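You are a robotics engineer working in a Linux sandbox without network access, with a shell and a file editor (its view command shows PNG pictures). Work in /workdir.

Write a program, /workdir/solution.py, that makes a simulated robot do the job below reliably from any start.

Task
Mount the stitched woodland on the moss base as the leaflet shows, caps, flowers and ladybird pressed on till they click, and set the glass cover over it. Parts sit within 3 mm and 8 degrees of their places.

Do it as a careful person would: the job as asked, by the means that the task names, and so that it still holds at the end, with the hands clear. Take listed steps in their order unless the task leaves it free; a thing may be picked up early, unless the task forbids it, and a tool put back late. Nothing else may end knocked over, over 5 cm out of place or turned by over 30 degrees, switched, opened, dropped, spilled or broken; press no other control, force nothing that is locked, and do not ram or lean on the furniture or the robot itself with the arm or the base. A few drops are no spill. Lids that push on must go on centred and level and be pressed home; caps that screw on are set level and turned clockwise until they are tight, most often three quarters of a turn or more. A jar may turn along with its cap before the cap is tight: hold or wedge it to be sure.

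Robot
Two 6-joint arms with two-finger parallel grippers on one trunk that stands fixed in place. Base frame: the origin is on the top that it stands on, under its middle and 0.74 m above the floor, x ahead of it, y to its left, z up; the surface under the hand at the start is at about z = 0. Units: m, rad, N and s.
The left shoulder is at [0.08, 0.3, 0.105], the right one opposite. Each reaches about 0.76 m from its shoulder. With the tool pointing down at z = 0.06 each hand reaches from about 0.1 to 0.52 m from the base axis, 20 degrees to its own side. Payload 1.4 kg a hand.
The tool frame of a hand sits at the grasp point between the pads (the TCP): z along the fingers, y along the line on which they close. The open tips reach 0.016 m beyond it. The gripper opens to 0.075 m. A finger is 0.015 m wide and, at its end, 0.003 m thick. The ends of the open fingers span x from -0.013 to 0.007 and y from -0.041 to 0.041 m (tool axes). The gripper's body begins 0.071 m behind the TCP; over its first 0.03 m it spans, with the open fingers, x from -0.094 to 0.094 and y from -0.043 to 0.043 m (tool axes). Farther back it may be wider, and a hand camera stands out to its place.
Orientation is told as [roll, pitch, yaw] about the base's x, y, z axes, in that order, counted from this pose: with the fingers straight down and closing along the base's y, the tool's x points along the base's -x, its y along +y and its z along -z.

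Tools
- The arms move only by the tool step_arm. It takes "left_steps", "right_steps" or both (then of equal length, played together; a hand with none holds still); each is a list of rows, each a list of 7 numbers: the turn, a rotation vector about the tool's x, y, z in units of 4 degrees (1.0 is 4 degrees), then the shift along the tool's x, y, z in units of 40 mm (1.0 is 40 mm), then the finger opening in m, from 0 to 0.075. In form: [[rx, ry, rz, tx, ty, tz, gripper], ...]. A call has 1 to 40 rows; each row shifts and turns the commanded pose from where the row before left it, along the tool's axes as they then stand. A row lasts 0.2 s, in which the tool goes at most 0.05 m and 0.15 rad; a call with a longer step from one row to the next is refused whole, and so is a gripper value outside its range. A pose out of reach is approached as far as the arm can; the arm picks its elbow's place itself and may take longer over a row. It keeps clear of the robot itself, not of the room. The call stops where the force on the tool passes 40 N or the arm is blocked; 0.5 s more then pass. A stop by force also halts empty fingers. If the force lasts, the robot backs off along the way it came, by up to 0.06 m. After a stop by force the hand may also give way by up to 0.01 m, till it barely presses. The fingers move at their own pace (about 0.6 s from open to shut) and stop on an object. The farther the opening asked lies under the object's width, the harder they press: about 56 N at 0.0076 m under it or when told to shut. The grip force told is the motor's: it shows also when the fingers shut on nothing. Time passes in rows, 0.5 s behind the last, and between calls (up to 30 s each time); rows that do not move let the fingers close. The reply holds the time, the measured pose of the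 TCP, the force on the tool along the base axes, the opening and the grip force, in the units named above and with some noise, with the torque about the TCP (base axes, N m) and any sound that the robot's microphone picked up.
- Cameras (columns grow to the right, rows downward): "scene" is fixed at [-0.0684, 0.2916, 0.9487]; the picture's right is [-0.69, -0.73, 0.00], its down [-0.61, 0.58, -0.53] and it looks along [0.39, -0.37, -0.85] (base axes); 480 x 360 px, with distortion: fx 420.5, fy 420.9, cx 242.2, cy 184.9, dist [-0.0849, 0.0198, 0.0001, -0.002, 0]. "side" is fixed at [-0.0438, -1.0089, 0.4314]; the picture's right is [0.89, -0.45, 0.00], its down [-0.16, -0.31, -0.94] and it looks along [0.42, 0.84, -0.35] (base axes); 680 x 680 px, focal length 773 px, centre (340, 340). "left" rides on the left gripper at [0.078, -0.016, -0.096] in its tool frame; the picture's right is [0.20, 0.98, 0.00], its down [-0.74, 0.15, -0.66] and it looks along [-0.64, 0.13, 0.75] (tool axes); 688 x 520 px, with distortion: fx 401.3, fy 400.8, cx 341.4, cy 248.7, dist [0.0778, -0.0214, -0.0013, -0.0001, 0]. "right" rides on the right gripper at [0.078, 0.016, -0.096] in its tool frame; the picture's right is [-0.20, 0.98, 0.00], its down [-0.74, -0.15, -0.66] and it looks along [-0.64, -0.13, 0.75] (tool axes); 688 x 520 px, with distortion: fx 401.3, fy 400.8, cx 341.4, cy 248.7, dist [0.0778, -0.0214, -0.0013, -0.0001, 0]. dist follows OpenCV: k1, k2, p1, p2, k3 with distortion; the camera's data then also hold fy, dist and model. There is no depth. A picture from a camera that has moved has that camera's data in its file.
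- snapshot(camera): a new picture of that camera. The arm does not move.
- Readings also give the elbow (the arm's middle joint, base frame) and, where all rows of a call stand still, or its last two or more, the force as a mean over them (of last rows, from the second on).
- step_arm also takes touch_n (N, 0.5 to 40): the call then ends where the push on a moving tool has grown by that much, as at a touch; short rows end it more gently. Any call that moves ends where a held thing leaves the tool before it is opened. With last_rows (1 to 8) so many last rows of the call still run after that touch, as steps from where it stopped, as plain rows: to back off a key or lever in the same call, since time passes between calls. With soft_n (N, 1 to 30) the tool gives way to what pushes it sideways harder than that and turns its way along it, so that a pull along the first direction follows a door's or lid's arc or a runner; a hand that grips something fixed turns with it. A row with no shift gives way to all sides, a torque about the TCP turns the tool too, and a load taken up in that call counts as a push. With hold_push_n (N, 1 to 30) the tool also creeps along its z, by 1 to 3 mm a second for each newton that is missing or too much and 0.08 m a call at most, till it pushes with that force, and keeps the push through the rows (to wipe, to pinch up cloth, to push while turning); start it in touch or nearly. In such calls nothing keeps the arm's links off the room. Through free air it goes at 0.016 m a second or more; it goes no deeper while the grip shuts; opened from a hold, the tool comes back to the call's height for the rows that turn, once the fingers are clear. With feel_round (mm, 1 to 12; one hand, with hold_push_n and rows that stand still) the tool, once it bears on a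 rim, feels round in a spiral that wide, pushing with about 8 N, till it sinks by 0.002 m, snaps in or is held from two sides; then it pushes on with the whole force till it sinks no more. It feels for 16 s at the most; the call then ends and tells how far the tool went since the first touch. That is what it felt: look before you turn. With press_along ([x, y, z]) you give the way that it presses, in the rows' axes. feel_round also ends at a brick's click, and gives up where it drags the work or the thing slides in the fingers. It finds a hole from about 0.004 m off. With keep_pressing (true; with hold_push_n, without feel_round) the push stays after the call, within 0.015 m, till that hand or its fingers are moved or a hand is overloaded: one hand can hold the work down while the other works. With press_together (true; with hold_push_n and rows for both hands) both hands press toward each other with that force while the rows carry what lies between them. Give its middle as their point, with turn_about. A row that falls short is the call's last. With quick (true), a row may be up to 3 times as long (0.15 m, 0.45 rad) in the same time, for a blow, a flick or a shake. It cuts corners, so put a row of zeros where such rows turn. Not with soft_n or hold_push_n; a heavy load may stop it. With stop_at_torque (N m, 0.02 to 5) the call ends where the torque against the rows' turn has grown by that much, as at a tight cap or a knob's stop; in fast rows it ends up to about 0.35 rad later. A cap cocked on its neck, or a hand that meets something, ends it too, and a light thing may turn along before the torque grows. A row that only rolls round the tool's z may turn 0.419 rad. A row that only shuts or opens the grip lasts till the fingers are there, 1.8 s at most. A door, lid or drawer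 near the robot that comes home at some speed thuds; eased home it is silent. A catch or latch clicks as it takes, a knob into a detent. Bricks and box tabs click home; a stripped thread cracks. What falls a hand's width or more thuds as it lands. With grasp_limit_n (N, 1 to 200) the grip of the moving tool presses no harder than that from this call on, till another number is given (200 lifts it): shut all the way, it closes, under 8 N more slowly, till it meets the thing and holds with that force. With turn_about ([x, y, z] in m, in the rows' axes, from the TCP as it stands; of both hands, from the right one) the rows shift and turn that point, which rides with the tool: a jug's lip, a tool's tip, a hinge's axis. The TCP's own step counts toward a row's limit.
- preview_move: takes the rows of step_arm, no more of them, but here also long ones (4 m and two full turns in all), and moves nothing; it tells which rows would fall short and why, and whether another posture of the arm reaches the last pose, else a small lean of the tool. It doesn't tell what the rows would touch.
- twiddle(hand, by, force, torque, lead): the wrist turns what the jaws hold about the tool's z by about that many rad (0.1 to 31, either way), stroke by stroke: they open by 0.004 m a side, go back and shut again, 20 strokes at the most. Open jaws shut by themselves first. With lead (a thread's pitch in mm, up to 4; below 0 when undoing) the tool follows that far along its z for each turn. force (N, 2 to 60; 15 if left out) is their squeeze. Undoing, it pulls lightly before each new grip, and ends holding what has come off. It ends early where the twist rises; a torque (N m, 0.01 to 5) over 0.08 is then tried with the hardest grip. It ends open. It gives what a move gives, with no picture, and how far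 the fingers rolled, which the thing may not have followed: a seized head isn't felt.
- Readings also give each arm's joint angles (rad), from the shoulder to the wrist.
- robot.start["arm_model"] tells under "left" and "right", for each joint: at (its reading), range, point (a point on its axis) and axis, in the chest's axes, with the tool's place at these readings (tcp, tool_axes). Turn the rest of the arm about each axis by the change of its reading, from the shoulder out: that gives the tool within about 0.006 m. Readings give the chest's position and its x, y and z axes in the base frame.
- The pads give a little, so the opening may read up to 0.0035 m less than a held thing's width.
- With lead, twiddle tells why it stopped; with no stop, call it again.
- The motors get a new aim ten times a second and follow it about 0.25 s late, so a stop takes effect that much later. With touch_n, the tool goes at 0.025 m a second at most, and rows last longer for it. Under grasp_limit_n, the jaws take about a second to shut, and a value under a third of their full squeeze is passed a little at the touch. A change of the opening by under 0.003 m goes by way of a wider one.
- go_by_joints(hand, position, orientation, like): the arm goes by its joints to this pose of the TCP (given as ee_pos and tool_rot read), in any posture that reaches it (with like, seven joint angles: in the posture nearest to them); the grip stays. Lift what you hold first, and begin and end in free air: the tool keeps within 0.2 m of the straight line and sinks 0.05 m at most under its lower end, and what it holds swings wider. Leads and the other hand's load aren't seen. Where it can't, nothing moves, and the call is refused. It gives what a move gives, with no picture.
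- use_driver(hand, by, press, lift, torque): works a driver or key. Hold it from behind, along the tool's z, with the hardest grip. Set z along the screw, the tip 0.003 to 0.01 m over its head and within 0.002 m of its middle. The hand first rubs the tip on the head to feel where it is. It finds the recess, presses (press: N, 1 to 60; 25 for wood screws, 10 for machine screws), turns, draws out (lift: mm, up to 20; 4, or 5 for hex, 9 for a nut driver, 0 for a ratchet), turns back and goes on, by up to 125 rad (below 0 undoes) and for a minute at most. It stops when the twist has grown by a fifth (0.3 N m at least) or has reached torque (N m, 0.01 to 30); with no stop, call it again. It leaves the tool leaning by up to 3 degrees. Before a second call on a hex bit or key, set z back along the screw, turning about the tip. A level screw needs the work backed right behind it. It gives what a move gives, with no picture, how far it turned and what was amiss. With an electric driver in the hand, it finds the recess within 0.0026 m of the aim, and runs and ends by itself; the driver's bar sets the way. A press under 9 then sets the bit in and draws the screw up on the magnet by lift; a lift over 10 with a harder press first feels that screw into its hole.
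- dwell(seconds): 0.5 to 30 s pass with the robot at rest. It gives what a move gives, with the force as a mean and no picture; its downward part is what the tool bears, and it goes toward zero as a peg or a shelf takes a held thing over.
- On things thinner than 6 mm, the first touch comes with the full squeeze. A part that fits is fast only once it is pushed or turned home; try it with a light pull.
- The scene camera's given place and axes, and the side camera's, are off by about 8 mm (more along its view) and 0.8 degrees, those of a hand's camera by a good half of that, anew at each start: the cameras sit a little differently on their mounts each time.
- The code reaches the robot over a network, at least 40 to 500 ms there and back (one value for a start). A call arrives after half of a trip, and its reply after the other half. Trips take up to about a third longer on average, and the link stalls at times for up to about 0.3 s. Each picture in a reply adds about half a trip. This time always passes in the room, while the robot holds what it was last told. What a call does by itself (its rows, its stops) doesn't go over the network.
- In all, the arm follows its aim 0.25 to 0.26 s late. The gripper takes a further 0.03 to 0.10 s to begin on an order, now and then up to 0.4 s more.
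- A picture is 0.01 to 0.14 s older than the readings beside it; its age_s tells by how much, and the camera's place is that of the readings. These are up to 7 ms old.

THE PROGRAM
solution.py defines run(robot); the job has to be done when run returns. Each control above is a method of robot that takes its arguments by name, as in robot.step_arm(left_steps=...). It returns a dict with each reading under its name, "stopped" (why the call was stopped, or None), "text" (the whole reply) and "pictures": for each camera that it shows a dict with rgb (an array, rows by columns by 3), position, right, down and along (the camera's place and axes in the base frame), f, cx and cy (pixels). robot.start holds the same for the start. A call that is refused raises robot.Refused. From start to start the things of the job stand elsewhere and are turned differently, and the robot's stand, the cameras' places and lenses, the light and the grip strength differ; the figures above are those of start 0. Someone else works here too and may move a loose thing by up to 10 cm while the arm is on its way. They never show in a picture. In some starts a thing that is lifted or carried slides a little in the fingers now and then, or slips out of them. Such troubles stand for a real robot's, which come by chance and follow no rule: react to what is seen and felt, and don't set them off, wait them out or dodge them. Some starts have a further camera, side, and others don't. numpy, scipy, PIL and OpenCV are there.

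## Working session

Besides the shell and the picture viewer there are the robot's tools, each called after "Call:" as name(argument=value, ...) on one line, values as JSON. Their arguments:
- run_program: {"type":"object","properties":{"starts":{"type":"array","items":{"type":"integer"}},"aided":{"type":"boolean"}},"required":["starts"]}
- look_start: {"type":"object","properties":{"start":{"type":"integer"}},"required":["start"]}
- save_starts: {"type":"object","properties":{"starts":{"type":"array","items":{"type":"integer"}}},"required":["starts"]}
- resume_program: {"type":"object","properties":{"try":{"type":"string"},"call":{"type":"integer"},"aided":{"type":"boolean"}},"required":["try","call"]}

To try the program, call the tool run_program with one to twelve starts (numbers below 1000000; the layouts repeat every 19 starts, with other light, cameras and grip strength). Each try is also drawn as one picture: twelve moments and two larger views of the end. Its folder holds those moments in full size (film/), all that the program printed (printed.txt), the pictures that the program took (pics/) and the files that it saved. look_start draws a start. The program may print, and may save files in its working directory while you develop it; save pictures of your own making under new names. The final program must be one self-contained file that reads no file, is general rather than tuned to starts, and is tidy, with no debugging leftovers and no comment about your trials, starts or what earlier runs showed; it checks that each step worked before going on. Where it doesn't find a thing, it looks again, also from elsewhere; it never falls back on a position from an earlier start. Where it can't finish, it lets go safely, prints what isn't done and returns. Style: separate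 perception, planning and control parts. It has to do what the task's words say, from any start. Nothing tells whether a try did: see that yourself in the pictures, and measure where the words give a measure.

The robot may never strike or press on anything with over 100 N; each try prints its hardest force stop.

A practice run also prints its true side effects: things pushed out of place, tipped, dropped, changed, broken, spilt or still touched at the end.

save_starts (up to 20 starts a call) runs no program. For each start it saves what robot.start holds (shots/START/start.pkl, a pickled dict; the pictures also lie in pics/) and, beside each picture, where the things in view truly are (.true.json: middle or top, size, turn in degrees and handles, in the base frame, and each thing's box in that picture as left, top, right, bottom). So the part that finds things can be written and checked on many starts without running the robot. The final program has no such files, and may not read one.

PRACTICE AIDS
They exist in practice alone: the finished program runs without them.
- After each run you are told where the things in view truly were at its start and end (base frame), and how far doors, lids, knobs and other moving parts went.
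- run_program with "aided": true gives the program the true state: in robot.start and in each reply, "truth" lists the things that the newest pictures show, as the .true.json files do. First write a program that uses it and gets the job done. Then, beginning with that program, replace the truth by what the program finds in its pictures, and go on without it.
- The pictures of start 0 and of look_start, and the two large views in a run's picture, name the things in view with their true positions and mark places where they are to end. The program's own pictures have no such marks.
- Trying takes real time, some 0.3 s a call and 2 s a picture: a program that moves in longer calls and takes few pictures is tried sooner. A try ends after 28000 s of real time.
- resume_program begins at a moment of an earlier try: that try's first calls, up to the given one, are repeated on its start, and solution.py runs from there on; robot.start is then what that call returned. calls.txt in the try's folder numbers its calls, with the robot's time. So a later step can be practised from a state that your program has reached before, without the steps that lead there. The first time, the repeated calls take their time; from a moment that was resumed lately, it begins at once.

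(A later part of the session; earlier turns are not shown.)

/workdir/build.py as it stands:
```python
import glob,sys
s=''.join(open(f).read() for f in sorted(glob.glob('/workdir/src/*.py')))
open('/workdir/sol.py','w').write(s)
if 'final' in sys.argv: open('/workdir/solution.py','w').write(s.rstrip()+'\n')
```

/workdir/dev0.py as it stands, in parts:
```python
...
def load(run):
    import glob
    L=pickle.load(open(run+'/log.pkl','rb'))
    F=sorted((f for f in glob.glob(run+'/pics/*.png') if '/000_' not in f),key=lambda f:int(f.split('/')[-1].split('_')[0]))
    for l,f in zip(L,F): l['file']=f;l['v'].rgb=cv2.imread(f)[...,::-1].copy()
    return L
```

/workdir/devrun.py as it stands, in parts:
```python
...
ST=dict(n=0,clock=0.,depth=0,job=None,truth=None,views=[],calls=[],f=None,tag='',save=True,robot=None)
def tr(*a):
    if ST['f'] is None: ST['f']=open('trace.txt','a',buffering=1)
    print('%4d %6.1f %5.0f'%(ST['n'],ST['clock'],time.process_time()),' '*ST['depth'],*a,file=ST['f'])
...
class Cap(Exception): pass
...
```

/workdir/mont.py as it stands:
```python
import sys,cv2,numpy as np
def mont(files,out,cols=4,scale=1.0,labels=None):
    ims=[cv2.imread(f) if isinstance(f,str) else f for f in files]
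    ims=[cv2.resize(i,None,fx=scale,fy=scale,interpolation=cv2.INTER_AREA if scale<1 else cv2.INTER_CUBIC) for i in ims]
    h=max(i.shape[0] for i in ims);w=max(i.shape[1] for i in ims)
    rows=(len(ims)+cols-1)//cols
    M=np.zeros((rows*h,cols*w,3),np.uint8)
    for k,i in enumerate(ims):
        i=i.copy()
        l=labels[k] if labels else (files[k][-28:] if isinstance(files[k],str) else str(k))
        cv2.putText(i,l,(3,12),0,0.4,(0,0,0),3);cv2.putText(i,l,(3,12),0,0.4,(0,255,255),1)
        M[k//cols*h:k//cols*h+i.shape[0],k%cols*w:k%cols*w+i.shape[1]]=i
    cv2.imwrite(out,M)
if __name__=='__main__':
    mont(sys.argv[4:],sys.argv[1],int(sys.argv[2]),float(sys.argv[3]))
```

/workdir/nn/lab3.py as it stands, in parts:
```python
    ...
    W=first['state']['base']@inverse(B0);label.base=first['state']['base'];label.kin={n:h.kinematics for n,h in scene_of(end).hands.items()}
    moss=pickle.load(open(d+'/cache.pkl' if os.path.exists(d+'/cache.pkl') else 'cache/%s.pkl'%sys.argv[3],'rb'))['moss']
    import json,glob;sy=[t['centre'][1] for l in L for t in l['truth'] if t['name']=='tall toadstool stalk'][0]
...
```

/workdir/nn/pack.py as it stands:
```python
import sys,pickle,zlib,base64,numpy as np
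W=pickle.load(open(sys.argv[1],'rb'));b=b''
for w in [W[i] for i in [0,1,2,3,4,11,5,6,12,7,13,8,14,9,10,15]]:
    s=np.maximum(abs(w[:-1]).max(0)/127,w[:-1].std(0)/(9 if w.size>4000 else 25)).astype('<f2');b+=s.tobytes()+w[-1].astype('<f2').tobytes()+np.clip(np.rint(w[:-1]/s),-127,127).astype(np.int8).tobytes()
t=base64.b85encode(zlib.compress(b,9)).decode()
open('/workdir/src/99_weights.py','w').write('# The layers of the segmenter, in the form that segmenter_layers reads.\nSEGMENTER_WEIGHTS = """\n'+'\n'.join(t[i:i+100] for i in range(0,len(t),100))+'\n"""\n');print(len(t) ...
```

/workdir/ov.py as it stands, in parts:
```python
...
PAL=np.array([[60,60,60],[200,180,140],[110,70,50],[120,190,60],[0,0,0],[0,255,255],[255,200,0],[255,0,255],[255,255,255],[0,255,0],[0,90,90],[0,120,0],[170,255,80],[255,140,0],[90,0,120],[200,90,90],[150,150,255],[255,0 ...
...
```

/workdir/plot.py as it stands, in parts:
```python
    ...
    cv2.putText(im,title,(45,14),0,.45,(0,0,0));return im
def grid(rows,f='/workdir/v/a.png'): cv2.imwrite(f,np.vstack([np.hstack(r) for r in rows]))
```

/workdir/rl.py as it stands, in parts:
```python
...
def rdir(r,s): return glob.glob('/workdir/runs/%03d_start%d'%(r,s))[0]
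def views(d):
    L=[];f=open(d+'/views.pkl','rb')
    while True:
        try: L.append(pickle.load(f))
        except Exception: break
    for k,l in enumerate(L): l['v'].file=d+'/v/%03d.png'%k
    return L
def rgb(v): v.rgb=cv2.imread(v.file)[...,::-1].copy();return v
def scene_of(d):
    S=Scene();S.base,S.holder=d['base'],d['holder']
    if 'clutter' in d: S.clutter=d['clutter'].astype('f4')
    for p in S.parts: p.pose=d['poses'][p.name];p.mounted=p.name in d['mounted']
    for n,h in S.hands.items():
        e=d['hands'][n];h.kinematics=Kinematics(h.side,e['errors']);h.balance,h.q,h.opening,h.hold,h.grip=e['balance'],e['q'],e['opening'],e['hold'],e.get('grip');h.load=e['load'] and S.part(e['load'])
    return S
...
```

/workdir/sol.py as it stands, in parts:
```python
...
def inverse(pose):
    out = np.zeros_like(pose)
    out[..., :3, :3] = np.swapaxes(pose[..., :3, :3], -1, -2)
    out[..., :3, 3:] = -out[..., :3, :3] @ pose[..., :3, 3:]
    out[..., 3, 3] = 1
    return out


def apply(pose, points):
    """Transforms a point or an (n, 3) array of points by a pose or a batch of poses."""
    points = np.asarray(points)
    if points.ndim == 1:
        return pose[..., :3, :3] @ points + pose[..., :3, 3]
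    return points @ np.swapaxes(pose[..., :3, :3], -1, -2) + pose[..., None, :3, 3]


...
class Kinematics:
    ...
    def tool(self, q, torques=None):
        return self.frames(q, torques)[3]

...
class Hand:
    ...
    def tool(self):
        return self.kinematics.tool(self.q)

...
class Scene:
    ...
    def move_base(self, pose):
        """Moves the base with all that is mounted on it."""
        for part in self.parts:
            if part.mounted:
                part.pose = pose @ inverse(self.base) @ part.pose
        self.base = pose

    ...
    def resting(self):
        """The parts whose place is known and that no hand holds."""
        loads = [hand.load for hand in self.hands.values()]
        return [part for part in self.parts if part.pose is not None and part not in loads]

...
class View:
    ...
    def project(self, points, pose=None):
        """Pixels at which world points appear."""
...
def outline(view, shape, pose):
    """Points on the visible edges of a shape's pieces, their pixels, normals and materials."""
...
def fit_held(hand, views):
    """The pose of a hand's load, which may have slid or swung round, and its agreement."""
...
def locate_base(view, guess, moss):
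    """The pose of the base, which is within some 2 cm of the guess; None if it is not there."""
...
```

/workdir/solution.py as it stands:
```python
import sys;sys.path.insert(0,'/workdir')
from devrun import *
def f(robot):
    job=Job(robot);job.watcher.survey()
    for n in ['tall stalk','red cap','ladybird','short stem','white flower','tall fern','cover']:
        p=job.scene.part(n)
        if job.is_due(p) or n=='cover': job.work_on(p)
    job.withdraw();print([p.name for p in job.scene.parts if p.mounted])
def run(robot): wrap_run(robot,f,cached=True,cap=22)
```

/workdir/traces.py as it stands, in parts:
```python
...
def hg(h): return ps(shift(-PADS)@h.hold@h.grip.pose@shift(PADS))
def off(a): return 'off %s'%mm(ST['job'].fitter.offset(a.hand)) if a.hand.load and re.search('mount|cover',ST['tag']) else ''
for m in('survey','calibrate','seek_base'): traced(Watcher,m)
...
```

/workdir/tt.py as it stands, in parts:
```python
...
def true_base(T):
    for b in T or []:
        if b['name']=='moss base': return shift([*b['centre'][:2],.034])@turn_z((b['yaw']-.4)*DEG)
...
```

```bash
cd /workdir && cat >> devrun.py <<'E'
def _pr(*a):
    tr('PRINT',*a);ST['np']=ST.get('np',0)+1
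    if ST['np']<=5 or not a[0].startswith('Setback'): print(str(a[0])[:110])
    if ST['np']>40: raise Cap()
sol.print=_pr
E
cat > tv.sh <<'E'
#!/bin/bash
# tv.sh run start from_pattern nlines
awk -v p="$3" '$0~p{f=1} f' /workdir/runs/0$1_start$2/trace.txt | grep -v -E "travel|PRINT" | head -${4:-60} | cut -c1-4,18-190 | sed -E 's/ +/ /g; s/\[ /[/g; s/ \]/]/g'
E
chmod +x tv.sh; ./tv.sh 14 2 missing 90
```

```text
 104 missing []
 104 plan tall stalk cost 1.2 left 13/57/-20 pick 
 104 > pick ('left', 'tall stalk', '[424.4 306.1 7.5] r[0.1 -0.2 36.8]')
 109 look left #46
 109 confirm [0.7 0. 0.2] r[0.1 0.2 -0.7]
 109 > close_on ('left', 'tall stalk', '13/57/-20')
 110 glide miss [-0.4 0.6 0.1] F[-0.2 1. 1.9] w26.1 
 110 settle miss [-0.4 0.6 0.1]
 111 = F[-0.3 1.4 3.6] w11.7
 112 glide miss [0.7 0.8 -1.8] F[-0.5 -0.7 -1.9] w11.7 
 113 look left #47
 113 measure_load 0.73 hold [0.5 0.3 0.7] r[-0.2 -2.8 0.] T tilt 0
 113 plan tall stalk cost 0.7 left 13/58/-17 
 113 > mount ('left', 'tall stalk')
 114 > try_seat [0. 0.]
 115 look left #48
 115 base [-0.2 -0.1 0.4] r[0. -0.3 -0.3]
 115 measure_load 0.82 hold [-0.2 0.3 0.1] r[0.2 -1. -0.1] off [-1.8 0.2 26.7] T [1.6 0.3 27.5] tilt 3
 116 glide miss [-1.4 1.3 -0.7] F[4.4 -4.1 1.5] w11.7 off [-1.3 -1.4 15.3]
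 117 look left #49
 117 base [-0. 0.9 0.6] r[0.2 0.2 0.1]
 117 measure_load 0.83 hold [-0.4 0.2 0.2] r[0.1 -0.2 -0.1] off [-0.8 -2.7 14.8] T [2.6 -2.7 15.5] tilt 1
 121 settle miss [-0.4 0. -0.7]
 122 dip 13.3 F[-2.8 4.5 0.6] w11.7 off [-0.6 -0.6 9.1]
 123 relax off [-0.6 -0.2 9.6]
 124 dip -6.0 F[2.6 -3.1 0.3] w11.7 off [-0.2 -0.7 16.1]
 124 = False
 124 > try_seat [0. 0.]
 125 look left #50
 125 base [-0.6 0.2 -0.4] r[-0.1 -0.1 -0.1]
 125 measure_load 0.80 hold [0.9 0.1 -0.8] r[0. -1.9 -0.] off [1.6 -0.3 15.6] T [3.6 -0.7 15.5] tilt 1
 128 settle miss [0.5 0.2 -0.7]
 129 dip 13.3 F[-1.4 2.9 0.4] w11.7 off [-0.4 0.1 9.2]
 130 relax off [-0.4 0.4 9.9]
 131 dip -6.0 F[2.4 -3. -0.5] w11.7 off [-0.4 0.4 15.3]
 131 = False
 131 > try_seat [-1.4 0.]
 132 look left #51
 132 base [-0. 0.3 0.1] r[-0. 0.1 0.1]
 132 measure_load 0.82 hold [1.1 0.1 -1.8] r[0.1 -1.4 -0.] off [0.3 -0.7 14.9] T [3.6 -0.7 14.5] tilt 1
 134 settle miss [-0.4 0. -1.1]
 135 dip 12.9 F[-2.3 3. 3.2] w11.7 off [0.9 0.8 11.8]
 136 relax off [0.6 1.3 12.6]
 137 dip -6.0 F[3.4 -3.3 1.9] w11.7 off [1.9 2.7 16.3]
 137 = False
 137 > try_seat [1.4 0.]
 138 look left #52
 138 base [-0.8 0. -0.] r[-0.1 -0.1 -0.1]
 138 measure_load 0.75 hold [0.2 0.2 0.] r[0. -1.6 -0.] off [3.8 2.7 16.4] T [5.6 1.3 17.5] tilt 0
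 139 glide miss [-0.1 -0.8 -0.1] F[-4.9 4.5 -2.] w11.7 off [0.5 -0.6 15.9]
 140 look left #53
 140 base [0.9 -0.8 -0.3] r[-0. 0.1 0.1]
 140 measure_load 0.88 hold [-0.2 0.2 -0.2] r[0.1 -0.7 -0.] off [-0.5 -0.7 16.1] T [2.6 -1.7 16.5] tilt 1
 140 settle miss [-0. 0. 0.1]
 141 dip 14.1 F[-3.3 2.7 2.5] w11.7 off [-1.4 -1.2 10.8]
 142 relax off [-0.9 -0.7 12.1]
 143 dip -6.0 F[2.7 -3. 1.] w11.7 off [0.9 0. 17.2]
 143 = False
 143 > try_seat [0. 1.4]
 144 look left #54
 144 base [0.7 -0.5 0.5] r[0.1 -0.1 -0.]
 144 measure_load 0.82 hold [-1. 0.3 0.8] r[0.1 0. 0.] off [-0.2 -0.2 16.7] T [2.6 -0.7 18.5] tilt 1
 149 settle miss [0.2 0.4 0.9]
 150 dip 14.9 F[-2.2 2.4 2.3] w11.7 off [-1.1 0.8 9.4]
 151 relax off [-0.8 1. 9.9]
 152 dip -6.0 F[2.9 -2.8 0.9] w11.7 off [-0.5 1.2 17.3]
 152 = False
 152 > try_seat [0. -1.4]
 153 look left #55
 153 base [0.7 0.1 -0.4] r[-0.1 -0.2 -0.1]
 153 measure_load 0.82 hold [-0.2 0.3 -0.2] r[0.1 -0.7 -0.] off [-0.5 1.1 17.1] T [2.6 0.3 17.5] tilt 1
 156 settle miss [0.2 -0.6 1.2]
 157 dip 15.2 F[-2.7 3.7 1.3] w11.7 off [1.1 -0.9 10.6]
 158 relax off [1. -0.8 11.5]
 159 dip -6.0 F[2.7 -3.4 1.6] w11.7 off [2.3 0.1 16.1]
 159 = False
 159 > try_seat [-2.8 0.]
 160 look left #56
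 160 base [-0.7 -0.2 0.3] r[0.1 0.3 -0.1]
 160 measure_load 0.78 hold [-0.1 0.3 0.4] r[0.1 -1.3 -0.] off [3.7 0.3 15.4] T [5.6 -0.7 16.5] tilt 1
 163 settle miss [-0.2 0.3 -0.5]
 164 dip 13.5 F[-3.7 4.3 1.3] w11.7 off [0.9 1.7 8.8]
 165 relax off [0.7 2. 9.5]
 166 dip -6.0 F[1. -2.1 -0.4] w11.7 off [0.9 1.5 14.7]
 166 = False
 166 > try_seat [2.8 0.]
 167 look left #57
 167 base [0.2 -0.2 -0.1] r[0. -0.1 -0.]
 167 measure_load 0.83 hold [0.7 0.1 -1.1] r[-0.2 -1.5 0.] off [1.2 1.1 14.6] T [4.6 1.3 14.5] tilt 1
 173 settle miss [2.8 -2.3 0.1]
```

```bash
cd /workdir && cat rl.py tt.py t_seg.py ov.py; tail -3 tmp/chain1.log
```

```text
"""loading traced runs"""
from dev0 import *
import glob
def rdir(r,s): return glob.glob('/workdir/runs/%03d_start%d'%(r,s))[0]
def views(d):
    L=[];f=open(d+'/views.pkl','rb')
    while True:
        try: L.append(pickle.load(f))
        except Exception: break
    for k,l in enumerate(L): l['v'].file=d+'/v/%03d.png'%k
    return L
def rgb(v): v.rgb=cv2.imread(v.file)[...,::-1].copy();return v
def scene_of(d):
    S=Scene();S.base,S.holder=d['base'],d['holder']
    if 'clutter' in d: S.clutter=d['clutter'].astype('f4')
    for p in S.parts: p.pose=d['poses'][p.name];p.mounted=p.name in d['mounted']
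    for n,h in S.hands.items():
        e=d['hands'][n];h.kinematics=Kinematics(h.side,e['errors']);h.balance,h.q,h.opening,h.hold,h.grip=e['balance'],e['q'],e['opening'],e['hold'],e.get('grip');h.load=e['load'] and S.part(e['load'])
    return S
def mm(v): return np.round(np.asarray(v)/MM,1)
def ps(T): return '%s r%s'%(mm(T[:3,3]),np.round(turn_vector(T)/DEG,1))
"""trace lines between two views, with the truth of the load relative to its seat"""
from rl import *
def true_of(T,part,near):
    c=[t for t in T or [] if abs(t['size'][2]-part.shape.height)<.0009 and norm(np.array(t['centre'])-near)<.05]
    return min(c,key=lambda t:norm(np.array(t['centre'])-near)) if c else None
def true_base(T):
    for b in T or []:
        if b['name']=='moss base': return shift([*b['centre'][:2],.034])@turn_z((b['yaw']-.4)*DEG)
if __name__=='__main__':
  r,s,a,b=map(int,sys.argv[1:5]);d=rdir(r,s);L=views(d);on=False;K={p.name:p for p in make_kit()};t=None
  for line in open(d+'/trace.txt'):
    m=re.search(r'look \w+ #(\d+)',line)
    if m:
        k=int(m.group(1));on=a<=k<b;l=L[k];st=l['state'];ld=st['hands'][l['v'].hand]['load']
        if on and ld:
            p=K[ld];t=true_of(l['truth'],p,l['v'].eye+.14*l['v'].rays([[340,150]])[0]);B=true_base(l['truth'])
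        continue
    if on and 'anchored' not in line and 'travel' not in line:
        x=''
        if 'measure offset' in line and t and B is not None:
            S=scene_of(st);x=' TRUE mid %s tilt %d'%(mm(apply(inverse(S.seat(S.part(p.name)))@S.base@inverse(B),np.array(t['centre']))-p.shape.middle).round(),t['tilt'])
        print(line[:5]+line[18:150].strip()+x)
from rl import *
from ov import PAL
r,s=map(int,sys.argv[1:3]);L=views(rdir(r,s));T=[]
for k in map(int,sys.argv[3:]):
    l=L[k];v=rgb(l['v']);v.balance=L[-1]['state']['hands'][v.hand]['balance']
    a=v.rgb[:300,144:544,::-1].copy();cv2.putText(a,'%d %s'%(k,l['tag'][-14:]),(3,14),0,.5,(0,255,255));T.append(np.vstack([a,PAL[v.labels].repeat(2,0).repeat(2,1)[:300,144:544,::-1]]))
cv2.imwrite('v/a.png',np.vstack([np.hstack(T[i:i+4]) for i in range(0,len(T),4)]))
from dev0 import *
sys.path.insert(0,'/workdir/nn')
from mont import mont
PAL=np.array([[60,60,60],[200,180,140],[110,70,50],[120,190,60],[0,0,0],[0,255,255],[255,200,0],[255,0,255],[255,255,255],[0,255,0],[0,90,90],[0,120,0],[170,255,80],[255,140,0],[90,0,120],[200,90,90],[150,150,255],[255,0,0],[150,60,0],[255,255,0],[255,100,160],[0,200,150],[220,220,255],[0,0,255],[130,130,130],[30,30,90]]+[[255,120,120]]*230,np.uint8)
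def tile(v,shape,pose,S=200,seg=True,lines=True,half=None):
    rgb=v.rgb if v.rgb is not None and v.rgb.size else cv2.imread(v.file)[...,::-1]
    px=v.project(apply(pose,shape.corners));c=(px.min(0)+px.max(0))/2;h=half or max(np.ptp(px,axis=0).max()*.62,14);z=S/2/h
    M=np.array([[z,0,S/2-z*c[0]],[0,z,S/2-z*c[1]]]);out=[]
    P,pix,n,m=outline(v,shape,pose)
    for im in [rgb]+([PAL[v.labels].repeat(2,0).repeat(2,1)] if seg else []):
        t=cv2.warpAffine(np.ascontiguousarray(im[...,::-1]),M,(S,S),flags=cv2.INTER_CUBIC if im is rgb else cv2.INTER_NEAREST)
        if lines:
          for p,nn in zip(pix,n):
            a=p*z+M[:,2];cv2.line(t,tuple(np.rint(a).astype(int)),tuple(np.rint(a).astype(int)),(255,255,0) if im is rgb else (255,0,0))
        out.append(t)
    return np.vstack(out)
7750 1511 0.2216
8000 1554 0.22
8250 1599 0.2108
```

```bash
cd /workdir && cat > vw.py <<'E'
"""vw.py run start k... : crops with the refitted load (cyan), resting parts (magenta), sockets (yellow), true centres (red). env SEG=1, H=half size, C=columns, FULL=1"""
from rl import *
from ov import PAL
from tt import true_base
r,s=map(int,sys.argv[1:3]);d=rdir(r,s);L=views(d);T=[];E=os.environ.get
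cache=pickle.load(open(d+'/cache.pkl','rb'))
for k in map(int,sys.argv[3:]):
    l=L[k];v=rgb(l['v']);S=scene_of(l['state'] if l['state']['base'] is not None else cache);h=S.hands[v.hand];v.balance=cache['hands'][v.hand]['balance'];v.pose=h.kinematics.tool(v.q)@h.kinematics.mount
    if re.search('mount|cover',l['tag']):
        b=locate_base(v,S.base,cache['moss'])
        if b is not None: S.move_base(b)
    half=int(E('H',110));c=np.array([344,175.]);N=int(E('N',400));txt=''
    for hh in S.hands.values():
        if hh.load: v.doubt=.1 if hh is h else 8;hh.load.pose,sc=fit_held(hh,[v]);txt='%.2f'%sc
    if E('FULL'): half=344;c=np.array([344,344.])
    z=N/2/half;M=np.array([[z,0,N/2-z*c[0]],[0,z,N/2-z*c[1]]]);ims=[]
    for im in [v.rgb]+([PAL[v.labels].repeat(2,0).repeat(2,1)] if E('SEG') else []):
        a=cv2.warpAffine(np.ascontiguousarray(im[...,::-1]),M,(N,N*520//688 if E('FULL') else N),flags=cv2.INTER_CUBIC if im is v.rgb else 0)
        def dots(P,col,rad=0):
            for p in P: cv2.circle(a,tuple(np.rint(np.clip(p*z+M[:,2],-9,9999)).astype(int)),rad,col,-1)
        for p in S.parts:
            if p.pose is not None and not E('BARE'): dots(outline(v,p.shape,p.pose)[1],(255,0,255) if p in S.resting() else (255,255,0))
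        dots(v.project(apply(S.base,SOCKETS)),(0,255,255),1)
        B=true_base(l['truth'])
        if B is not None: dots(v.project(apply(S.base@inverse(B),np.array([t['centre'] for t in l['truth']]))),(0,0,255),2)
        ims.append(a)
    cv2.putText(ims[0],'%d %s %s %s'%(k,v.hand[0],l['tag'][-14:],txt),(3,14),0,.5,(0,255,255));T.append(np.vstack(ims))
C=int(E('C',4));T+=[T[0]*0]*(-len(T)%C if len(T)>C else 0)
cv2.imwrite('/workdir/v/a.png',np.vstack([np.hstack(T[i:i+C]) for i in range(0,len(T),C)]))
E
H=130 N=500 C=3 python3 vw.py 14 2 48 49 53
```

```text
(no output)
```

View /workdir/v/a.png

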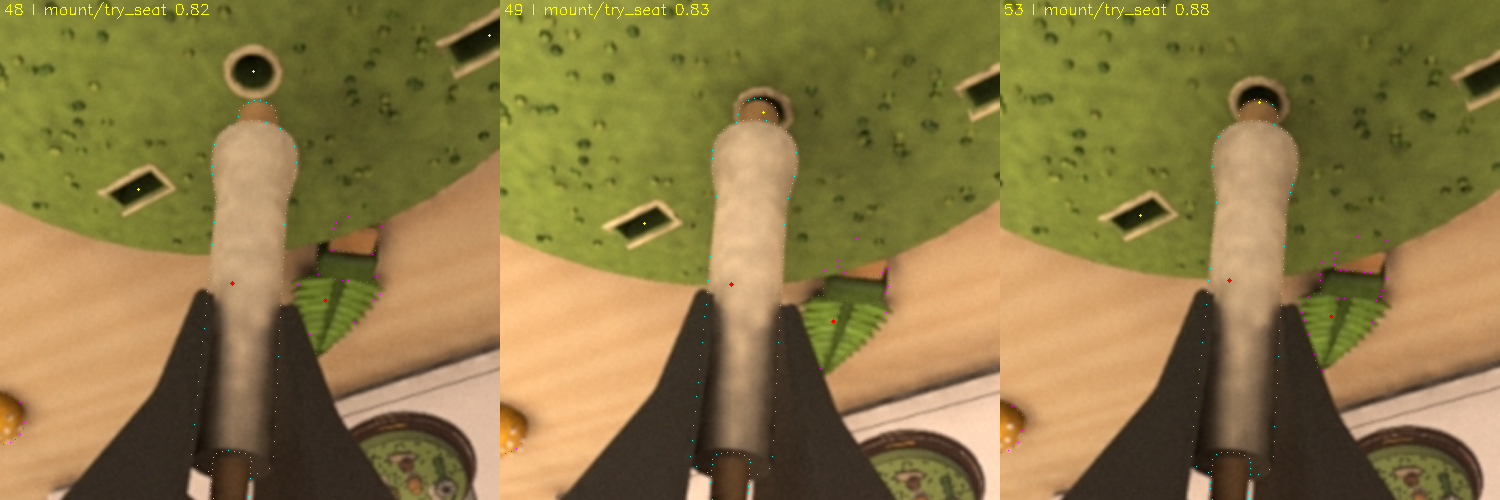

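```bash
cd /workdir && cat > ts.py <<'E'
"""one line per try_seat"""
import sys,re,glob
for s in sys.argv[2:]:
    o=None
    for l in open('runs/%03d_start%s/trace.txt'%(int(sys.argv[1]),s)):
        t=re.sub(r'\s+',' ',l[18:]).strip().replace('[ ','[').replace(' ]',']')
        g=lambda p:(re.search(p,t) or [0,''])[1]
        if t.startswith('> mount'): print(s,t)
        elif t.startswith('> try_seat'): o=[t[11:]];m=''
        elif o:
            if t.startswith('look'): k=g(r'(#\d+)')
            elif t.startswith('measure_load'): m=k+' '+g(r'load (\S+)')+' h'+g(r'hold (.*) off')
            elif t.startswith('settle'): o+=[m,'s'+t[12:]]
            elif t.startswith('dip') and '-' != t[4]: o+=['d'+g(r'off (.*)')]
            elif 'push' in t: o+=['P'+g(r'off (.*)'),g(r'(F\[.*?\])')]
            elif t.startswith('!!'): o+=[t[12:70]]
            elif t.startswith('peek'): o+=[t]
            elif t[:2] in('= ','X '): print('  ',*o,t[:7]);o=None
E
python3 ts.py 14 0 8 9 10 15
```

```text
0 > mount ('left', 'tall stalk')
   [0. 0.] #56 0.84 h[1.1 -0.2 -0.3] r[-0.2 -1.6 0.2] s[0.8 -0.4 -0.3] d[0. -0. 9.4] = False
   [0. 0.] #57 0.78 h[1.6 -0.4 -1.2] r[-0.5 -1.9 0.3] s[0.2 -0.7 4.9] d[0.6 -0.4 9.8] = False
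   [-1.4 0.] #59 0.76 h[2. -0.3 -2.1] r[-0.3 -2.2 0.2] s[0.2 -0.1 0.5] d[1.5 0.2 11.] = False
   [1.4 0.] #60 0.83 h[1.2 -0.2 -0.2] r[-0.5 -1.8 0.3] s[-0.2 0.2 -1.7] d[-1.4 -0.7 10.4] = False
   [0. 1.4] #62 0.85 h[1.1 -0.1 -0.5] r[-0.3 -1.6 0.2] s[-0.1 0.1 -2.4] d[-0.1 0.6 10.4] = False
   [0. -1.4] #64 0.80 h[0.9 -0.1 0.3] r[-0.5 -1.6 0.3] s[0.3 -0. -0.5] d[0.5 -0.9 10.2] = False
   [-2.8 0.] #65 0.81 h[0.9 -0.1 0.5] r[-0.4 -1.7 0.2] s[0.1 -0.2 -0.6] d[2.2 1.6 9.1] = False
   [2.8 0.] #66 0.80 h[1.4 -0.2 -1.] r[-0.4 -1.9 0.2] s[-0.2 -0.1 -0.7] d[-2.7 -2.1 10.3] = False
0 > mount ('left', 'tall stalk')
   [0. 0.] #71 0.65 h[-1.2 0.6 5.5] r[-0.6 -0.6 0.2] s[1.3 -2.2 -1.] d[1.6 0.7 5.6] P[0.5 -1.1 2.9] F[1.3 -1.9 15.5] = True
0 > mount ('right', 'short stem')
   [0. 0.] #83 0.70 h[-0.1 -0.4 1.5] r[0.7 -0.4 0.] s[0.2 -0.1 -0.3] d[1. -0.6 2.9] P[2.1 -0.3 -2.4] F[0.1 1.1 18.8] = True
0 > mount ('right', 'white flower')
   [0. 0.] #88 0.48 h[-2.8 0.1 8.5] r[1.1 -48.8 0.9] s[-0.2 -0.1 0.2] d[1.3 0.5 5.9] P[2.6 -1.4 -4.1] F[0.2 -0.5 22.1] = False
   [0. 0.] #90 0.54 h[-2.4 -0.2 7.7] r[1.4 -47.2 1.1] s[-0.3 -0.3 0.7] d[1.3 0.4 6.1] P[1.1 -1.7 -3.4] F[0.3 0.4 24.8] = False
   [-1.4 0.] #92 0.54 h[-2.6 -0. 7.4] r[1.6 -45.7 1.1] s[-0.2 0.1 1.7] d[0.8 -0.1 6.] P[0.8 -1.3 -3.7] F[-1.1 0.8 23.7] = False
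   [1.4 0.] #94 0.51 h[-2.5 0.1 7.2] r[1.9 -46.2 1.4] s[0.3 -0.2 1.7] d[2.5 1.9 5.8] P[2.9 0.6 -3.3] F[0.8 1.8 23.2] = False
   [0. 1.4] #96 0.52 h[-1.7 0. 6.5] r[2.2 -47.8 1.5] s[0.1 -0.1 1.1] d[4.3 0.7 7.1] = False
   [0. -1.4] #98 0.53 h[-2.7 -0.1 7.8] r[2.3 -46.4 1.5] s[0. -0.3 -0.7] d[0.7 1.6 5.2] P[3.2 0.3 -2.8] F[1.2 1.1 22.3] = False
   [-2.8 0.] #100 0.56 h[-1.9 0. 6.7] r[2.7 -47.1 1.6] s[0.3 -0.6 -1.] d[-0.2 -1. 5.1] P[-0.5 -5.3 -8.9] F[-3.6 0.3 25.3] = False
   [2.8 0.] #104 0.52 h[1.5 0.1 1.6] r[3. -53.1 1.7] s[-0.5 0.5 0.9] d[3. 3.1 10.8] = False
8 > mount ('left', 'tall stalk')
   [0. 0.] #51 0.76 h[1.8 0.3 1.7] r[-0.3 -2.6 -0.1] s[-0.1 0.7 -2.3] d[-1.2 -0.7 6.7] P[-1.1 -0.9 5.3] F[0.2 -1.2 14.3] = False
   [0. 0.] #52 0.78 h[4. -0. -1.2] r[-0.3 -4.2 -0.1] s[-0.1 0. 0.1] d[0.3 0.6 7.7] = False
   [-1.4 0.] #54 0.78 h[5.6 -0.5 -3.4] r[-0.7 -5.3 0.] s[-0.3 -0.1 2.1] d[0.9 0.4 11.] = False
   [1.4 0.] #55 0.87 h[3.7 -0.1 -2.8] r[-0.2 -2.7 -0.1] s[0.2 0.1 1.4] d[-1.4 -1.5 9.1] = False
   [0. 1.4] #56 0.75 h[5.4 -0.4 -2.7] r[-0.5 -5.3 -0.1] s[-0.4 0.1 0.5] d[-1.2 0.3 9.4] = False
   [0. -1.4] #57 0.74 h[5.8 -0.4 -3.] r[-0.5 -5.6 -0.1] s[-0.1 -0.3 1.2] d[0.6 -1.1 9.9] = False
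   [-2.8 0.] X try_s
9 > mount ('right', 'short stem')
   [0. 0.] #53 0.82 h[0.2 -0.1 1.] r[-1.3 -1.2 0.] s[-0.2 -0.3 0.2] d[-0.2 -1.7 8.6] = False
   [0. 0.] #54 0.79 h[1.7 0.2 -0.7] r[-0.9 -1.9 0.] s[-0.1 0.1 -1.6] d[-0.1 -0.7 9.3] = False
   [-1.4 0.] #55 0.75 h[2.4 0.4 -1.9] r[-0.7 -2.6 0.] s[0.1 0.5 -0.1] d[-0.1 -0.4 4.7] P[-0.6 -1.5 -0.3] F[-0.6 0.2 17.4] = True
9 > mount ('left', 'white flower')
   [0. 0.] #60 0.49 h[1.1 1.5 0.6] r[-0.5 4.8 0.2] s[0.2 0.1 -0.8] d[0.3 -0.2 5.3] P[4.1 -4.2 -4.8] F[0.5 -0.3 27.1] = False
   [0. 0.] #61 0.49 h[1.8 1.2 -0.7] r[-0.6 5.2 0.2] s[-0.3 0.4 -1.8] d[-0.4 -0.3 6.4] P[3.4 -4. -3.9] F[0.3 0.2 28.4] = False
   [-1.4 0.] #62 0.33 h[1.7 0.9 -0.4] r[-0.5 6. 0.2] s[-0.4 0.2 -0.3] d[-0.7 0.8 6.] P[3.4 -2.5 -4.5] F[-0.9 1. 26.9] = False
   [1.4 0.] #63 0.33 h[1.7 1.2 -0.3] r[-0.6 7.5 0.3] s[-0.2 0.3 -1.3] d[1.7 -0.9 5.9] P[5.5 -4.5 -4.5] F[0. 1.6 28.8] = False
   [0. 1.4] #64 0.37 h[2. 1.4 -1.] r[-0.6 9. 0.3] s[0.9 0.6 0.1] d[-0.9 -0.4 6.4] P[3.1 -4.9 -4.4] F[-1.4 2.7 28.9] = False
   [0. -1.4] #65 0.33 h[2.3 1.9 -0.6] r[-0.4 10.2 0.3] s[-0.2 0.6 -0.8] d[-0.1 0.7 6.] P[3.5 -4.2 -4.7] F[-1.1 1.7 29.1] = False
   [-2.8 0.] #66 0.39 h[2.1 1.7 -0.7] r[-0.6 9.5 0.4] s[0.1 -0.1 -0.7] d[-3.3 1.3 6.3] P[-2.7 0.2 -4.5] F[-0.3 -0.5 26.4] = False
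   [2.8 0.] X try_s
9 > mount ('left', 'white flower')
   [0. 0.] X try_s
10 > mount ('left', 'tall stalk')
   [0. 0.] #40 0.76 h[2.1 0.3 0.9] r[-0.1 -0.8 0.] s[-0.2 0. 0.4] d[-1. -1.1 9.7] = False
   [0. 0.] #42 0.72 h[1.8 0.1 0.7] r[-0.2 0. 0.2] s[-0.3 0.1 0.5] d[0.7 -0.2 7.6] = False
   [-1.4 0.] #43 0.66 h[2.9 -0.1 -2.3] r[-0. 0.2 0.2] s[2.7 -3.2 1.] d[4.7 3. 10.5] = False
   [1.4 0.] #45 0.72 h[2.2 0.1 -0.6] r[0.2 0.3 0.1] s[-1. 1.4 0.8] d[-1.1 -1.2 8.5] = False
   [0. 1.4] #46 0.69 h[3. -0.2 -2.1] r[0. -0.1 0.4] s[0.2 -0. -2.] d[-0.4 1.7 10.6] = False
   [0. -1.4] #48 0.76 h[2.6 -0. -0.6] r[0.1 -0.6 0.5] s[0.8 0.5 -0.8] d[1.4 -0.7 9.8] = False
   [-2.8 0.] #49 0.72 h[2.1 -0. -0.7] r[0.2 0.6 0.5] s[0.5 -0. 1.1] d[1.6 1. 8.9] = False
   [2.8 0.] #51 0.66 h[3.1 -0.1 -1.8] r[0.2 -0.6 0.6] s[0.4 -0.1 1.4] d[-3.1 -1.8 11.9] = False
10 > mount ('left', 'tall stalk')
   [0. 0.] #56 0.76 h[-0.3 0.3 -0.] r[0.3 -0.5 -0.3] s[0. 0.2 1.6] d[-0.9 0.4 1.6] P[-1.3 -2.2 -3.5] F[2. -2.8 14.5] = True
10 > mount ('right', 'red cap')
   [0. 0.] #61 0.85 h[0.3 -0.7 0.5] r[-1.1 4.1 0.1] s[-0.1 -0.3 0.6] d[-0.3 -0.2 3.1] None right joints allow a turn about the tool's z of: [0.1 P[1.6 -3.2 -7.] F[-0.3 -0.1 21.7] = False
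   [0. 0.] #63 0.80 h[1. -0.5 -0.7] r[-1.1 3.6 -0.5] s[-0.4 0.1 -0.3] d[0. -0.1 9.4] = False
   [-1.4 0.] #64 0.82 h[-1. -0.9 2.5] r[-0.8 2.8 -0.4] s[0.3 0.1 -1.1] d[0.5 0.9 1.1] P[0.9 -1.4 -8.1] F[-0.3 -0.5 20.4] = False
   [1.4 0.] #66 0.80 h[1.2 -0.5 -0.9] r[-0.9 3.4 -1.5] s[0.3 -0. -1.8] d[0.4 2.4 0.9] P[1. -0.2 -5.6] F[-0.1 0. 23.7] = False
   [0. 1.4] #68 0.79 h[1.2 -0.5 -0.8] r[-0.7 3.4 -2.1] s[0.3 -0.4 -0.6] d[1.5 1.8 9.7] = False
   [0. -1.4] #70 0.83 h[-0.8 -0.9 2.3] r[-0.1 3.1 -2.] s[-0.1 -0.1 -0.3] d[-0.8 -1.2 6.4] stopped in row 11 (right hand): the force on the tool pass X try_s
10 > mount ('right', 'red cap')
   [0. 0.] #72 0.86 h[-0.5 -1. 1.2] r[-0.6 1.3 -1.8] s[-0.2 -0.4 -1.8] d[0.2 -0.4 1.2] None right joints allow a turn about the tool's z of: [0.1 P[-0. -5.5 -8.8] F[-0.3 0.1 22.] = False
   [0. 0.] #76 0.85 h[0.6 -0.7 -0.3] r[-0.9 1.1 -2.3] s[-0.2 -0.6 -0.1] d[0.4 -0. 8.7] = False
   [-1.4 0.] #77 0.82 h[-0.9 -1. 2.] r[-0.6 1. -2.1] s[-0.1 -0.9 -1.1] d[1.6 -1.8 5.5] P[2. -5.4 -1.4] F[0. 0.2 28.] = False
   [1.4 0.] #78 0.85 h[-0.4 -1. 1.3] r[-0.5 1. -2.1] s[0.4 -0.2 -0.7] d[-1.2 0.7 -0.1] P[-0. -2. -7.5] F[-1.1 1.4 19.6] = False
   [0. 1.4] #80 0.80 h[1.2 -0.7 -1.2] r[-0.8 1.3 -1.6] s[-0.4 -0.7 -1.1] d[0.3 0.4 9.2] = False
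   [0. -1.4] #81 0.84 h[-0.8 -1. 1.7] r[-0.7 0.8 -1.5] s[-0.4 -1.2 -0.4] d[0.8 -1.9 6.2] P[0.8 -5.7 -1.1] F[1.5 0.5 29.1] = False
   [-2.8 0.] #82 0.83 h[-0.6 -0.9 1.4] r[-0.8 1.1 -1.4] s[0.6 -0.3 -0.4] d[3.7 -1.2 6.2] P[3.5 -5.4 -1.3] F[1.4 -0.5 29.5] = False
   [2.8 0.] #84 0.85 h[-0.3 -0.9 1.1] r[-0.7 0.8 -1.5] s[-0.3 -1.4 -1.7] d[-1.1 1.1 1.6] P[1. -2.6 -8.7] F[1.1 0.5 23.7] = False
15 > mount ('left', 'tall stalk')
   [0. 0.] #43 0.72 h[1.7 -0. 2.8] r[0. -4.2 0.1] s[0.4 0.2 1.5] d[-0.7 -0.5 10.5] = False
   [0. 0.] #44 0.68 h[2.4 -0.1 3.6] r[-0.4 -5.8 0.2] s[0.4 0.1 -0.6] d[-0.6 0.4 9.2] = False
   [-1.4 0.] #45 0.68 h[2.8 -0. 2.4] r[-0.1 -5.6 0.1] s[-0.7 0.4 -0.9] d[1.1 1.3 4.8] P[1.6 1.3 0.8] F[1.8 -0.8 19.7] = True
15 > mount ('left', 'red cap')
   [0. 0.] #54 0.60 h[0.7 0.6 -2.] r[0.5 4. 0.] s[0.9 -1.8 3.4] d[6.1 -4.1 13.] = False
   [0. 0.] #56 0.62 h[1. 0.7 -2.9] r[2. 7.4 -0.2] s[1.2 -1.5 3.6] d[6.5 -4.5 13.2] = False
   [-1.4 0.] #58 0.61 h[0.9 0.7 -2.5] r[2.1 6. -0.6] s[0.1 -1.8 3.4] d[5.2 -4.4 13.1] = False
   [1.4 0.] #60 0.62 h[0.8 0.7 -2.2] r[2. 4.7 -0.8] s[0.7 -2.1 2.9] d[6.8 -5.2 12.7] = False
   [0. 1.4] #64 0.63 h[1.4 0.7 -3.5] r[2.8 8.1 -0.1] s[1.6 -2.6 4.2] d[7.1 -5.8 13.8] = False
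   [0. -1.4] #66 0.62 h[1. 0.8 -2.4] r[2.4 5. -0.6] s[-0.1 -2.4 3.3] d[6.5 -6.1 12.9] = False
   [-2.8 0.] #70 0.62 h[1.4 0.7 -3.4] r[3. 6.9 0.3] s[1.7 -3.5 4.4] d[6.9 -3.1 13.9] = False
   [2.8 0.] #72 0.62 h[1. 0.8 -2.4] r[2.8 4.1 -0.1] s[0.5 -2. 3.1] d[6.8 -7. 12.9] = False
15 > mount ('left', 'red cap')
   [0. 0.] #86 0.76 h[-2.4 1. 1.] r[4.5 1.2 0.8] s[0.2 0. -0.3] d[0.4 0.5 3.1] None left joints allow a turn about the tool's z of: [0.0, P[-0.7 -2.9 -9.2] F[0.8 -1.1 22.4] = False
   [0. 0.] #88 0.67 h[-1.7 0.8 -0.3] r[6.7 4.5 2.2] s[-0.1 -0.2 -0.5] d[0.3 1.6 9.8] = False
   [-1.4 0.] #89 0.63 h[-3.6 1.2 3.2] r[5.8 1.9 1.9] s[-0.1 0.4 0.3] d[-0.9 -1.1 6.] P[-4.8 -1.4 -1.9] F[1.2 0.4 28.1] = False
   [1.4 0.] #91 0.83 h[-2.7 1.2 1.6] r[5.1 0. 1.7] s[-0.2 -0.4 -0.7] d[2. 0.8 7.5] = False
   [0. 1.4] #92 0.77 h[-3.2 1.3 2.6] r[5. -0.3 1.6] s[-0.1 0.1 1.] d[2.1 -1.2 6.5] P[-0.9 -2. -12.6] F[-0.6 -0.5 20.] = False
   [0. -1.4] #94 0.82 h[-1.7 0.9 0.1] r[5.8 -0.4 1.3] s[-0.1 0.2 -0.1] d[-0.6 1.1 9.3] = False
   [-2.8 0.] #95 0.75 h[-3.1 1.2 2.5] r[4.9 -1.2 1.1] s[0.3 0. -0.3] d[-0.4 -2.9 6.6] P[-4.8 -3.9 -1.8] F[0.1 0.1 28.4] = False
   [2.8 0.] #97 0.81 h[-2.6 1.1 1.7] r[5. -1.7 1.1] s[0.2 -0.1 -0.4] d[1.9 2.2 7.5] = False
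15 > mount ('left', 'short stem')
   [0. 0.] #104 0.62 h[0.1 -0. 0.8] r[2. -1.1 0.4] s[-0. 0.6 -0.6] d[0.2 0.3 6.6] P[1.6 -1.4 -2.2] F[-0.2 -0.4 17.2] = True
15 > mount ('left', 'white flower')
   [0. 0.] #109 0.41 h[-3.8 1.5 5.5] r[0.1 -50.3 0.8] s[0.5 0.4 1.3] d[2.4 0.8 2.7] P[1.8 -0.4 -2.9] F[1.6 -0.2 25.7] = False
   [0. 0.] X try_s
15 > mount ('left', 'white flower')
   [0. 0.] #112 0.60 h[-4.3 1.6 8.7] r[0.6 -0.6 -0.] s[0.3 0. -0.3] d[-1.2 -1.4 0.3] P[3.8 -3.7 -6.4] F[0.2 0. 20.1] = False
   [0. 0.] X try_s
```

```bash
cd /workdir && grep -h '!!' runs/014_start*/trace.txt | sed -E 's/(left|right) joints allow[^|]*\|?//g' | cut -c1-260; python3 - <<'E'
import pickle,sys
from rl import *
C=pickle.load(open(rdir(14,10)+'/end.pkl','rb'))['calls']
for c in C:
    if 'heard' in c[3]['text']: print(c[0],{k:v for k,v in c[3].items() if not k.startswith(('left','right','chest')) and k!='text'});break
for s in (0,2,8,9,10,15):
    D=[]
    for l in open(rdir(14,s)+'/trace.txt'):
        if '> mount' in l:
            if D: print(s,nm,len(D),np.mean(D,0).round(1),np.std(D,0).round(1))
            D=[];nm=l[26:].strip()
        m=re.search(r'off \[(.*?)\] T \[(.*?)\]',l)
        if m: D.append(np.array(m[2].split(),float)-np.array(m[1].split(),float))
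    if D: print(s,nm,len(D),np.mean(D,0).round(1),np.std(D,0).round(1))
E
```

```text
 368  690.0    63   !! step_arm stopped in row 14 (right hand): the force on the tool passed its limit at 44 N (the readings are from after the stop); the commanded pose is now the measured one  stops so far: 1, the hardest at 44 N | stopped in row 14 (right h
 370  692.5    63   !! step_arm stopped in row 5 (right hand): the force on the tool passed its limit at 56 N (the readings are from after the stop); the commanded pose is now the measured one  stops so far: 2, the hardest at 56 N | stopped in row 5 (right han
 210  410.4    41    !! step_arm None  heard: snap
 253  470.0    43    !! step_arm stopped in row 11 (right hand): the force on the tool passed its limit at 40 N (the readings are from after the stop); the commanded pose is now the measured one  stops so far: 1, the hardest at 40 N | stopped in row 11 (right 
 255  473.3    43   !! step_arm None  heard: pop | stops so far: 1, the hardest at 40 N
 263  484.6    44    !! step_arm None  heard: snap | stops so far: 1, the hardest at 40 N
 304  709.2    53    !! step_arm None  heard: snap
 237  482.7    50   !! step_arm stopped in row 8 (left hand): the held thing left the tool; the commanded pose is now the measured one  stopped in row 8 (left hand): the held thing left the tool; the commanded pose is now the measured one
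210 {'stopped': None, 'clock': 410.4, 'heard': 'snap'}
0 ('left', 'tall stalk') 12 [ 2.8 -0.4  0.5] [0.6 0.7 0.7]
0 ('left', 'tall stalk') 2 [ 0.  -3.8  5.9] [1.  1.2 0. ]
0 ('right', 'short stem') 2 [ 1.4 -0.6  1.1] [0.2 0.4 0.2]
0 ('right', 'white flower') 18 [ 1.2 -1.6  2.9] [0.9 1.5 2.7]
2 ('left', 'tall stalk') 10 [ 2.8 -0.5  0.6] [0.6 0.5 0.6]
2 ('left', 'tall stalk') 11 [ 2.8 -0.2  0.6] [1.4 1.3 0.8]
8 ('left', 'tall stalk') 9 [4.1 0.2 0.8] [0.9 1.2 1.6]
9 ('right', 'short stem') 4 [ 2.2 -0.2  0.9] [0.4 0.4 1.1]
9 ('left', 'white flower') 8 [-1.6  5.   0.6] [0.6 0.5 0.4]
9 ('left', 'white flower') 1 [-16.3   6.5  -5. ] [0. 0. 0.]
10 ('left', 'tall stalk') 13 [ 2.5 -1.1  0.7] [0.9 0.8 1. ]
10 ('left', 'tall stalk') 2 [ 2.3 -1.6  1.5] [1.2 1.1 0.3]
10 ('right', 'red cap') 11 [ 0.7 -1.   2.9] [0.9 0.7 1.7]
10 ('right', 'red cap') 14 [ 0.6 -0.3  3.5] [0.9 0.4 1.6]
15 ('left', 'tall stalk') 4 [3.1 0.9 1.2] [0.5 0.8 0.8]
15 ('left', 'red cap') 20 [  1.8  -3.6 -13.4] [0.5 0.4 0.9]
15 ('left', 'red cap') 13 [1.3 0.1 3.7] [0.3 1.1 1.5]
15 ('left', 'short stem') 2 [ 0.4 -0.3  0.8] [0.1 0.  0.2]
15 ('left', 'white flower') 3 [-1.8 -2.7  5.3] [2.4 4.4 1. ]
15 ('left', 'white flower') 3 [-3.6 -1.5  5.9] [4.  0.2 3.9]
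```

```bash
cd /workdir && tail -1 tmp/chain1.log; python3 nn/pack.py nn/w4.pkl && python3 build.py; ./tv.sh 14 15 "plan red cap" 16; ./tv.sh 14 15 "plan white flower" 16;  ./tv.sh 14 9 "plan white flower" 14; SEG=1 N=300 C=6 H=130 python3 vw.py 14 15 47 48 54 106 107 109
```

```text
8750 1681 0.2259
144602
 125 plan red cap cost 7.9 right 52/7/180 pick takers
 125 > pick ('right', 'red cap', '[220.5 -35.7 9.2] r[93.7 153.2 3.1]')
 129 look right #47
 129 confirm [-0.6 -0.3 -1.6] r[-0. 0.1 1.4]
 129 > close_on ('right', 'red cap', '52/7/180')
 130 glide miss [-0. -1. 0.5] F[0.7 0.6 1.5] w61.2 
 130 settle miss [-0. -1. 0.5]
 131 = F[0.6 0.4 1.1] w50.8
 132 glide miss [1.9 0.4 -0.3] F[-0.1 -0.1 -2.6] w50.8 
 133 look right #48
 133 measure_load 0.80 hold [-1.1 -0.5 3.2] r[0.2 -0.9 0.] T [-0.6 -208.2 -84.1] tilt 0
 133 plan red cap cost 5.1 right 52/4/-179 takers
 133 > hand_over right
 137 look left #49
 138 look right #50
 138 measure_load 0.53 hold [-1.3 -0.4 3.4] r[0.4 1.5 -0.1] T tilt 90
 398 plan white flower cost 1.4 left 28/11/10 pick 
 398 > pick ('left', 'white flower', '[409. 573.2 19.2] r[0.1 -0.3 -8.3]')
 402 look left #106
 402 confirm [1.3 -1.4 -1.5] r[-0.1 -0.1 -1.4]
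 402 > close_on ('left', 'white flower', '28/11/10')
 403 glide miss [-0.6 0.7 -1.5] F[0.5 0.2 0.9] w41.6 
 404 settle miss [0.3 0. -1.3]
 405 = F[-0.2 0.5 1.1] w28.3
 406 glide miss [-0.5 0.4 -0.9] F[-1. 0.4 -2.1] w28.3 
 407 look left #107
 407 measure_load 0.31 hold [-3.6 2.6 5.7] r[-0.1 -51.9 0.9] T tilt 0
 407 plan white flower cost 1.6 left 28/17/62 
 407 > mount ('left', 'white flower')
 408 > try_seat [0. 0.]
 409 look left #108
 409 base [0.6 -3. -0.9] r[-0.1 -0.2 0.]
 146 plan white flower cost 2.7 left 28/11/-20 pick 
 146 > pick ('left', 'white flower', '[473.3 29.1 0.9] r[0.2 -0.4 4.8]')
 150 look left #57
 150 confirm [0.6 -1.1 1.5] r[-0. -0.2 1.3]
 150 > close_on ('left', 'white flower', '28/11/-20')
 151 glide miss [-1.8 -1.8 0.3] F[-0.1 -0.5 1.5] w40.0 
 153 settle miss [0.7 0.6 0.5]
 154 = F[-1. 0.6 0.2] w28.4
 155 glide miss [-0.2 -1.3 -0.] F[-1.1 0.6 -1.6] w28.4 
 156 look left #58
 156 measure_load 0.41 hold [1.5 0.8 0.9] r[0.2 6.3 -0.1] T tilt 0
 156 plan white flower cost 1.8 left 28/12/-26 
 156 > mount ('left', 'white flower')
 157 > try_seat [0. 0.]
```

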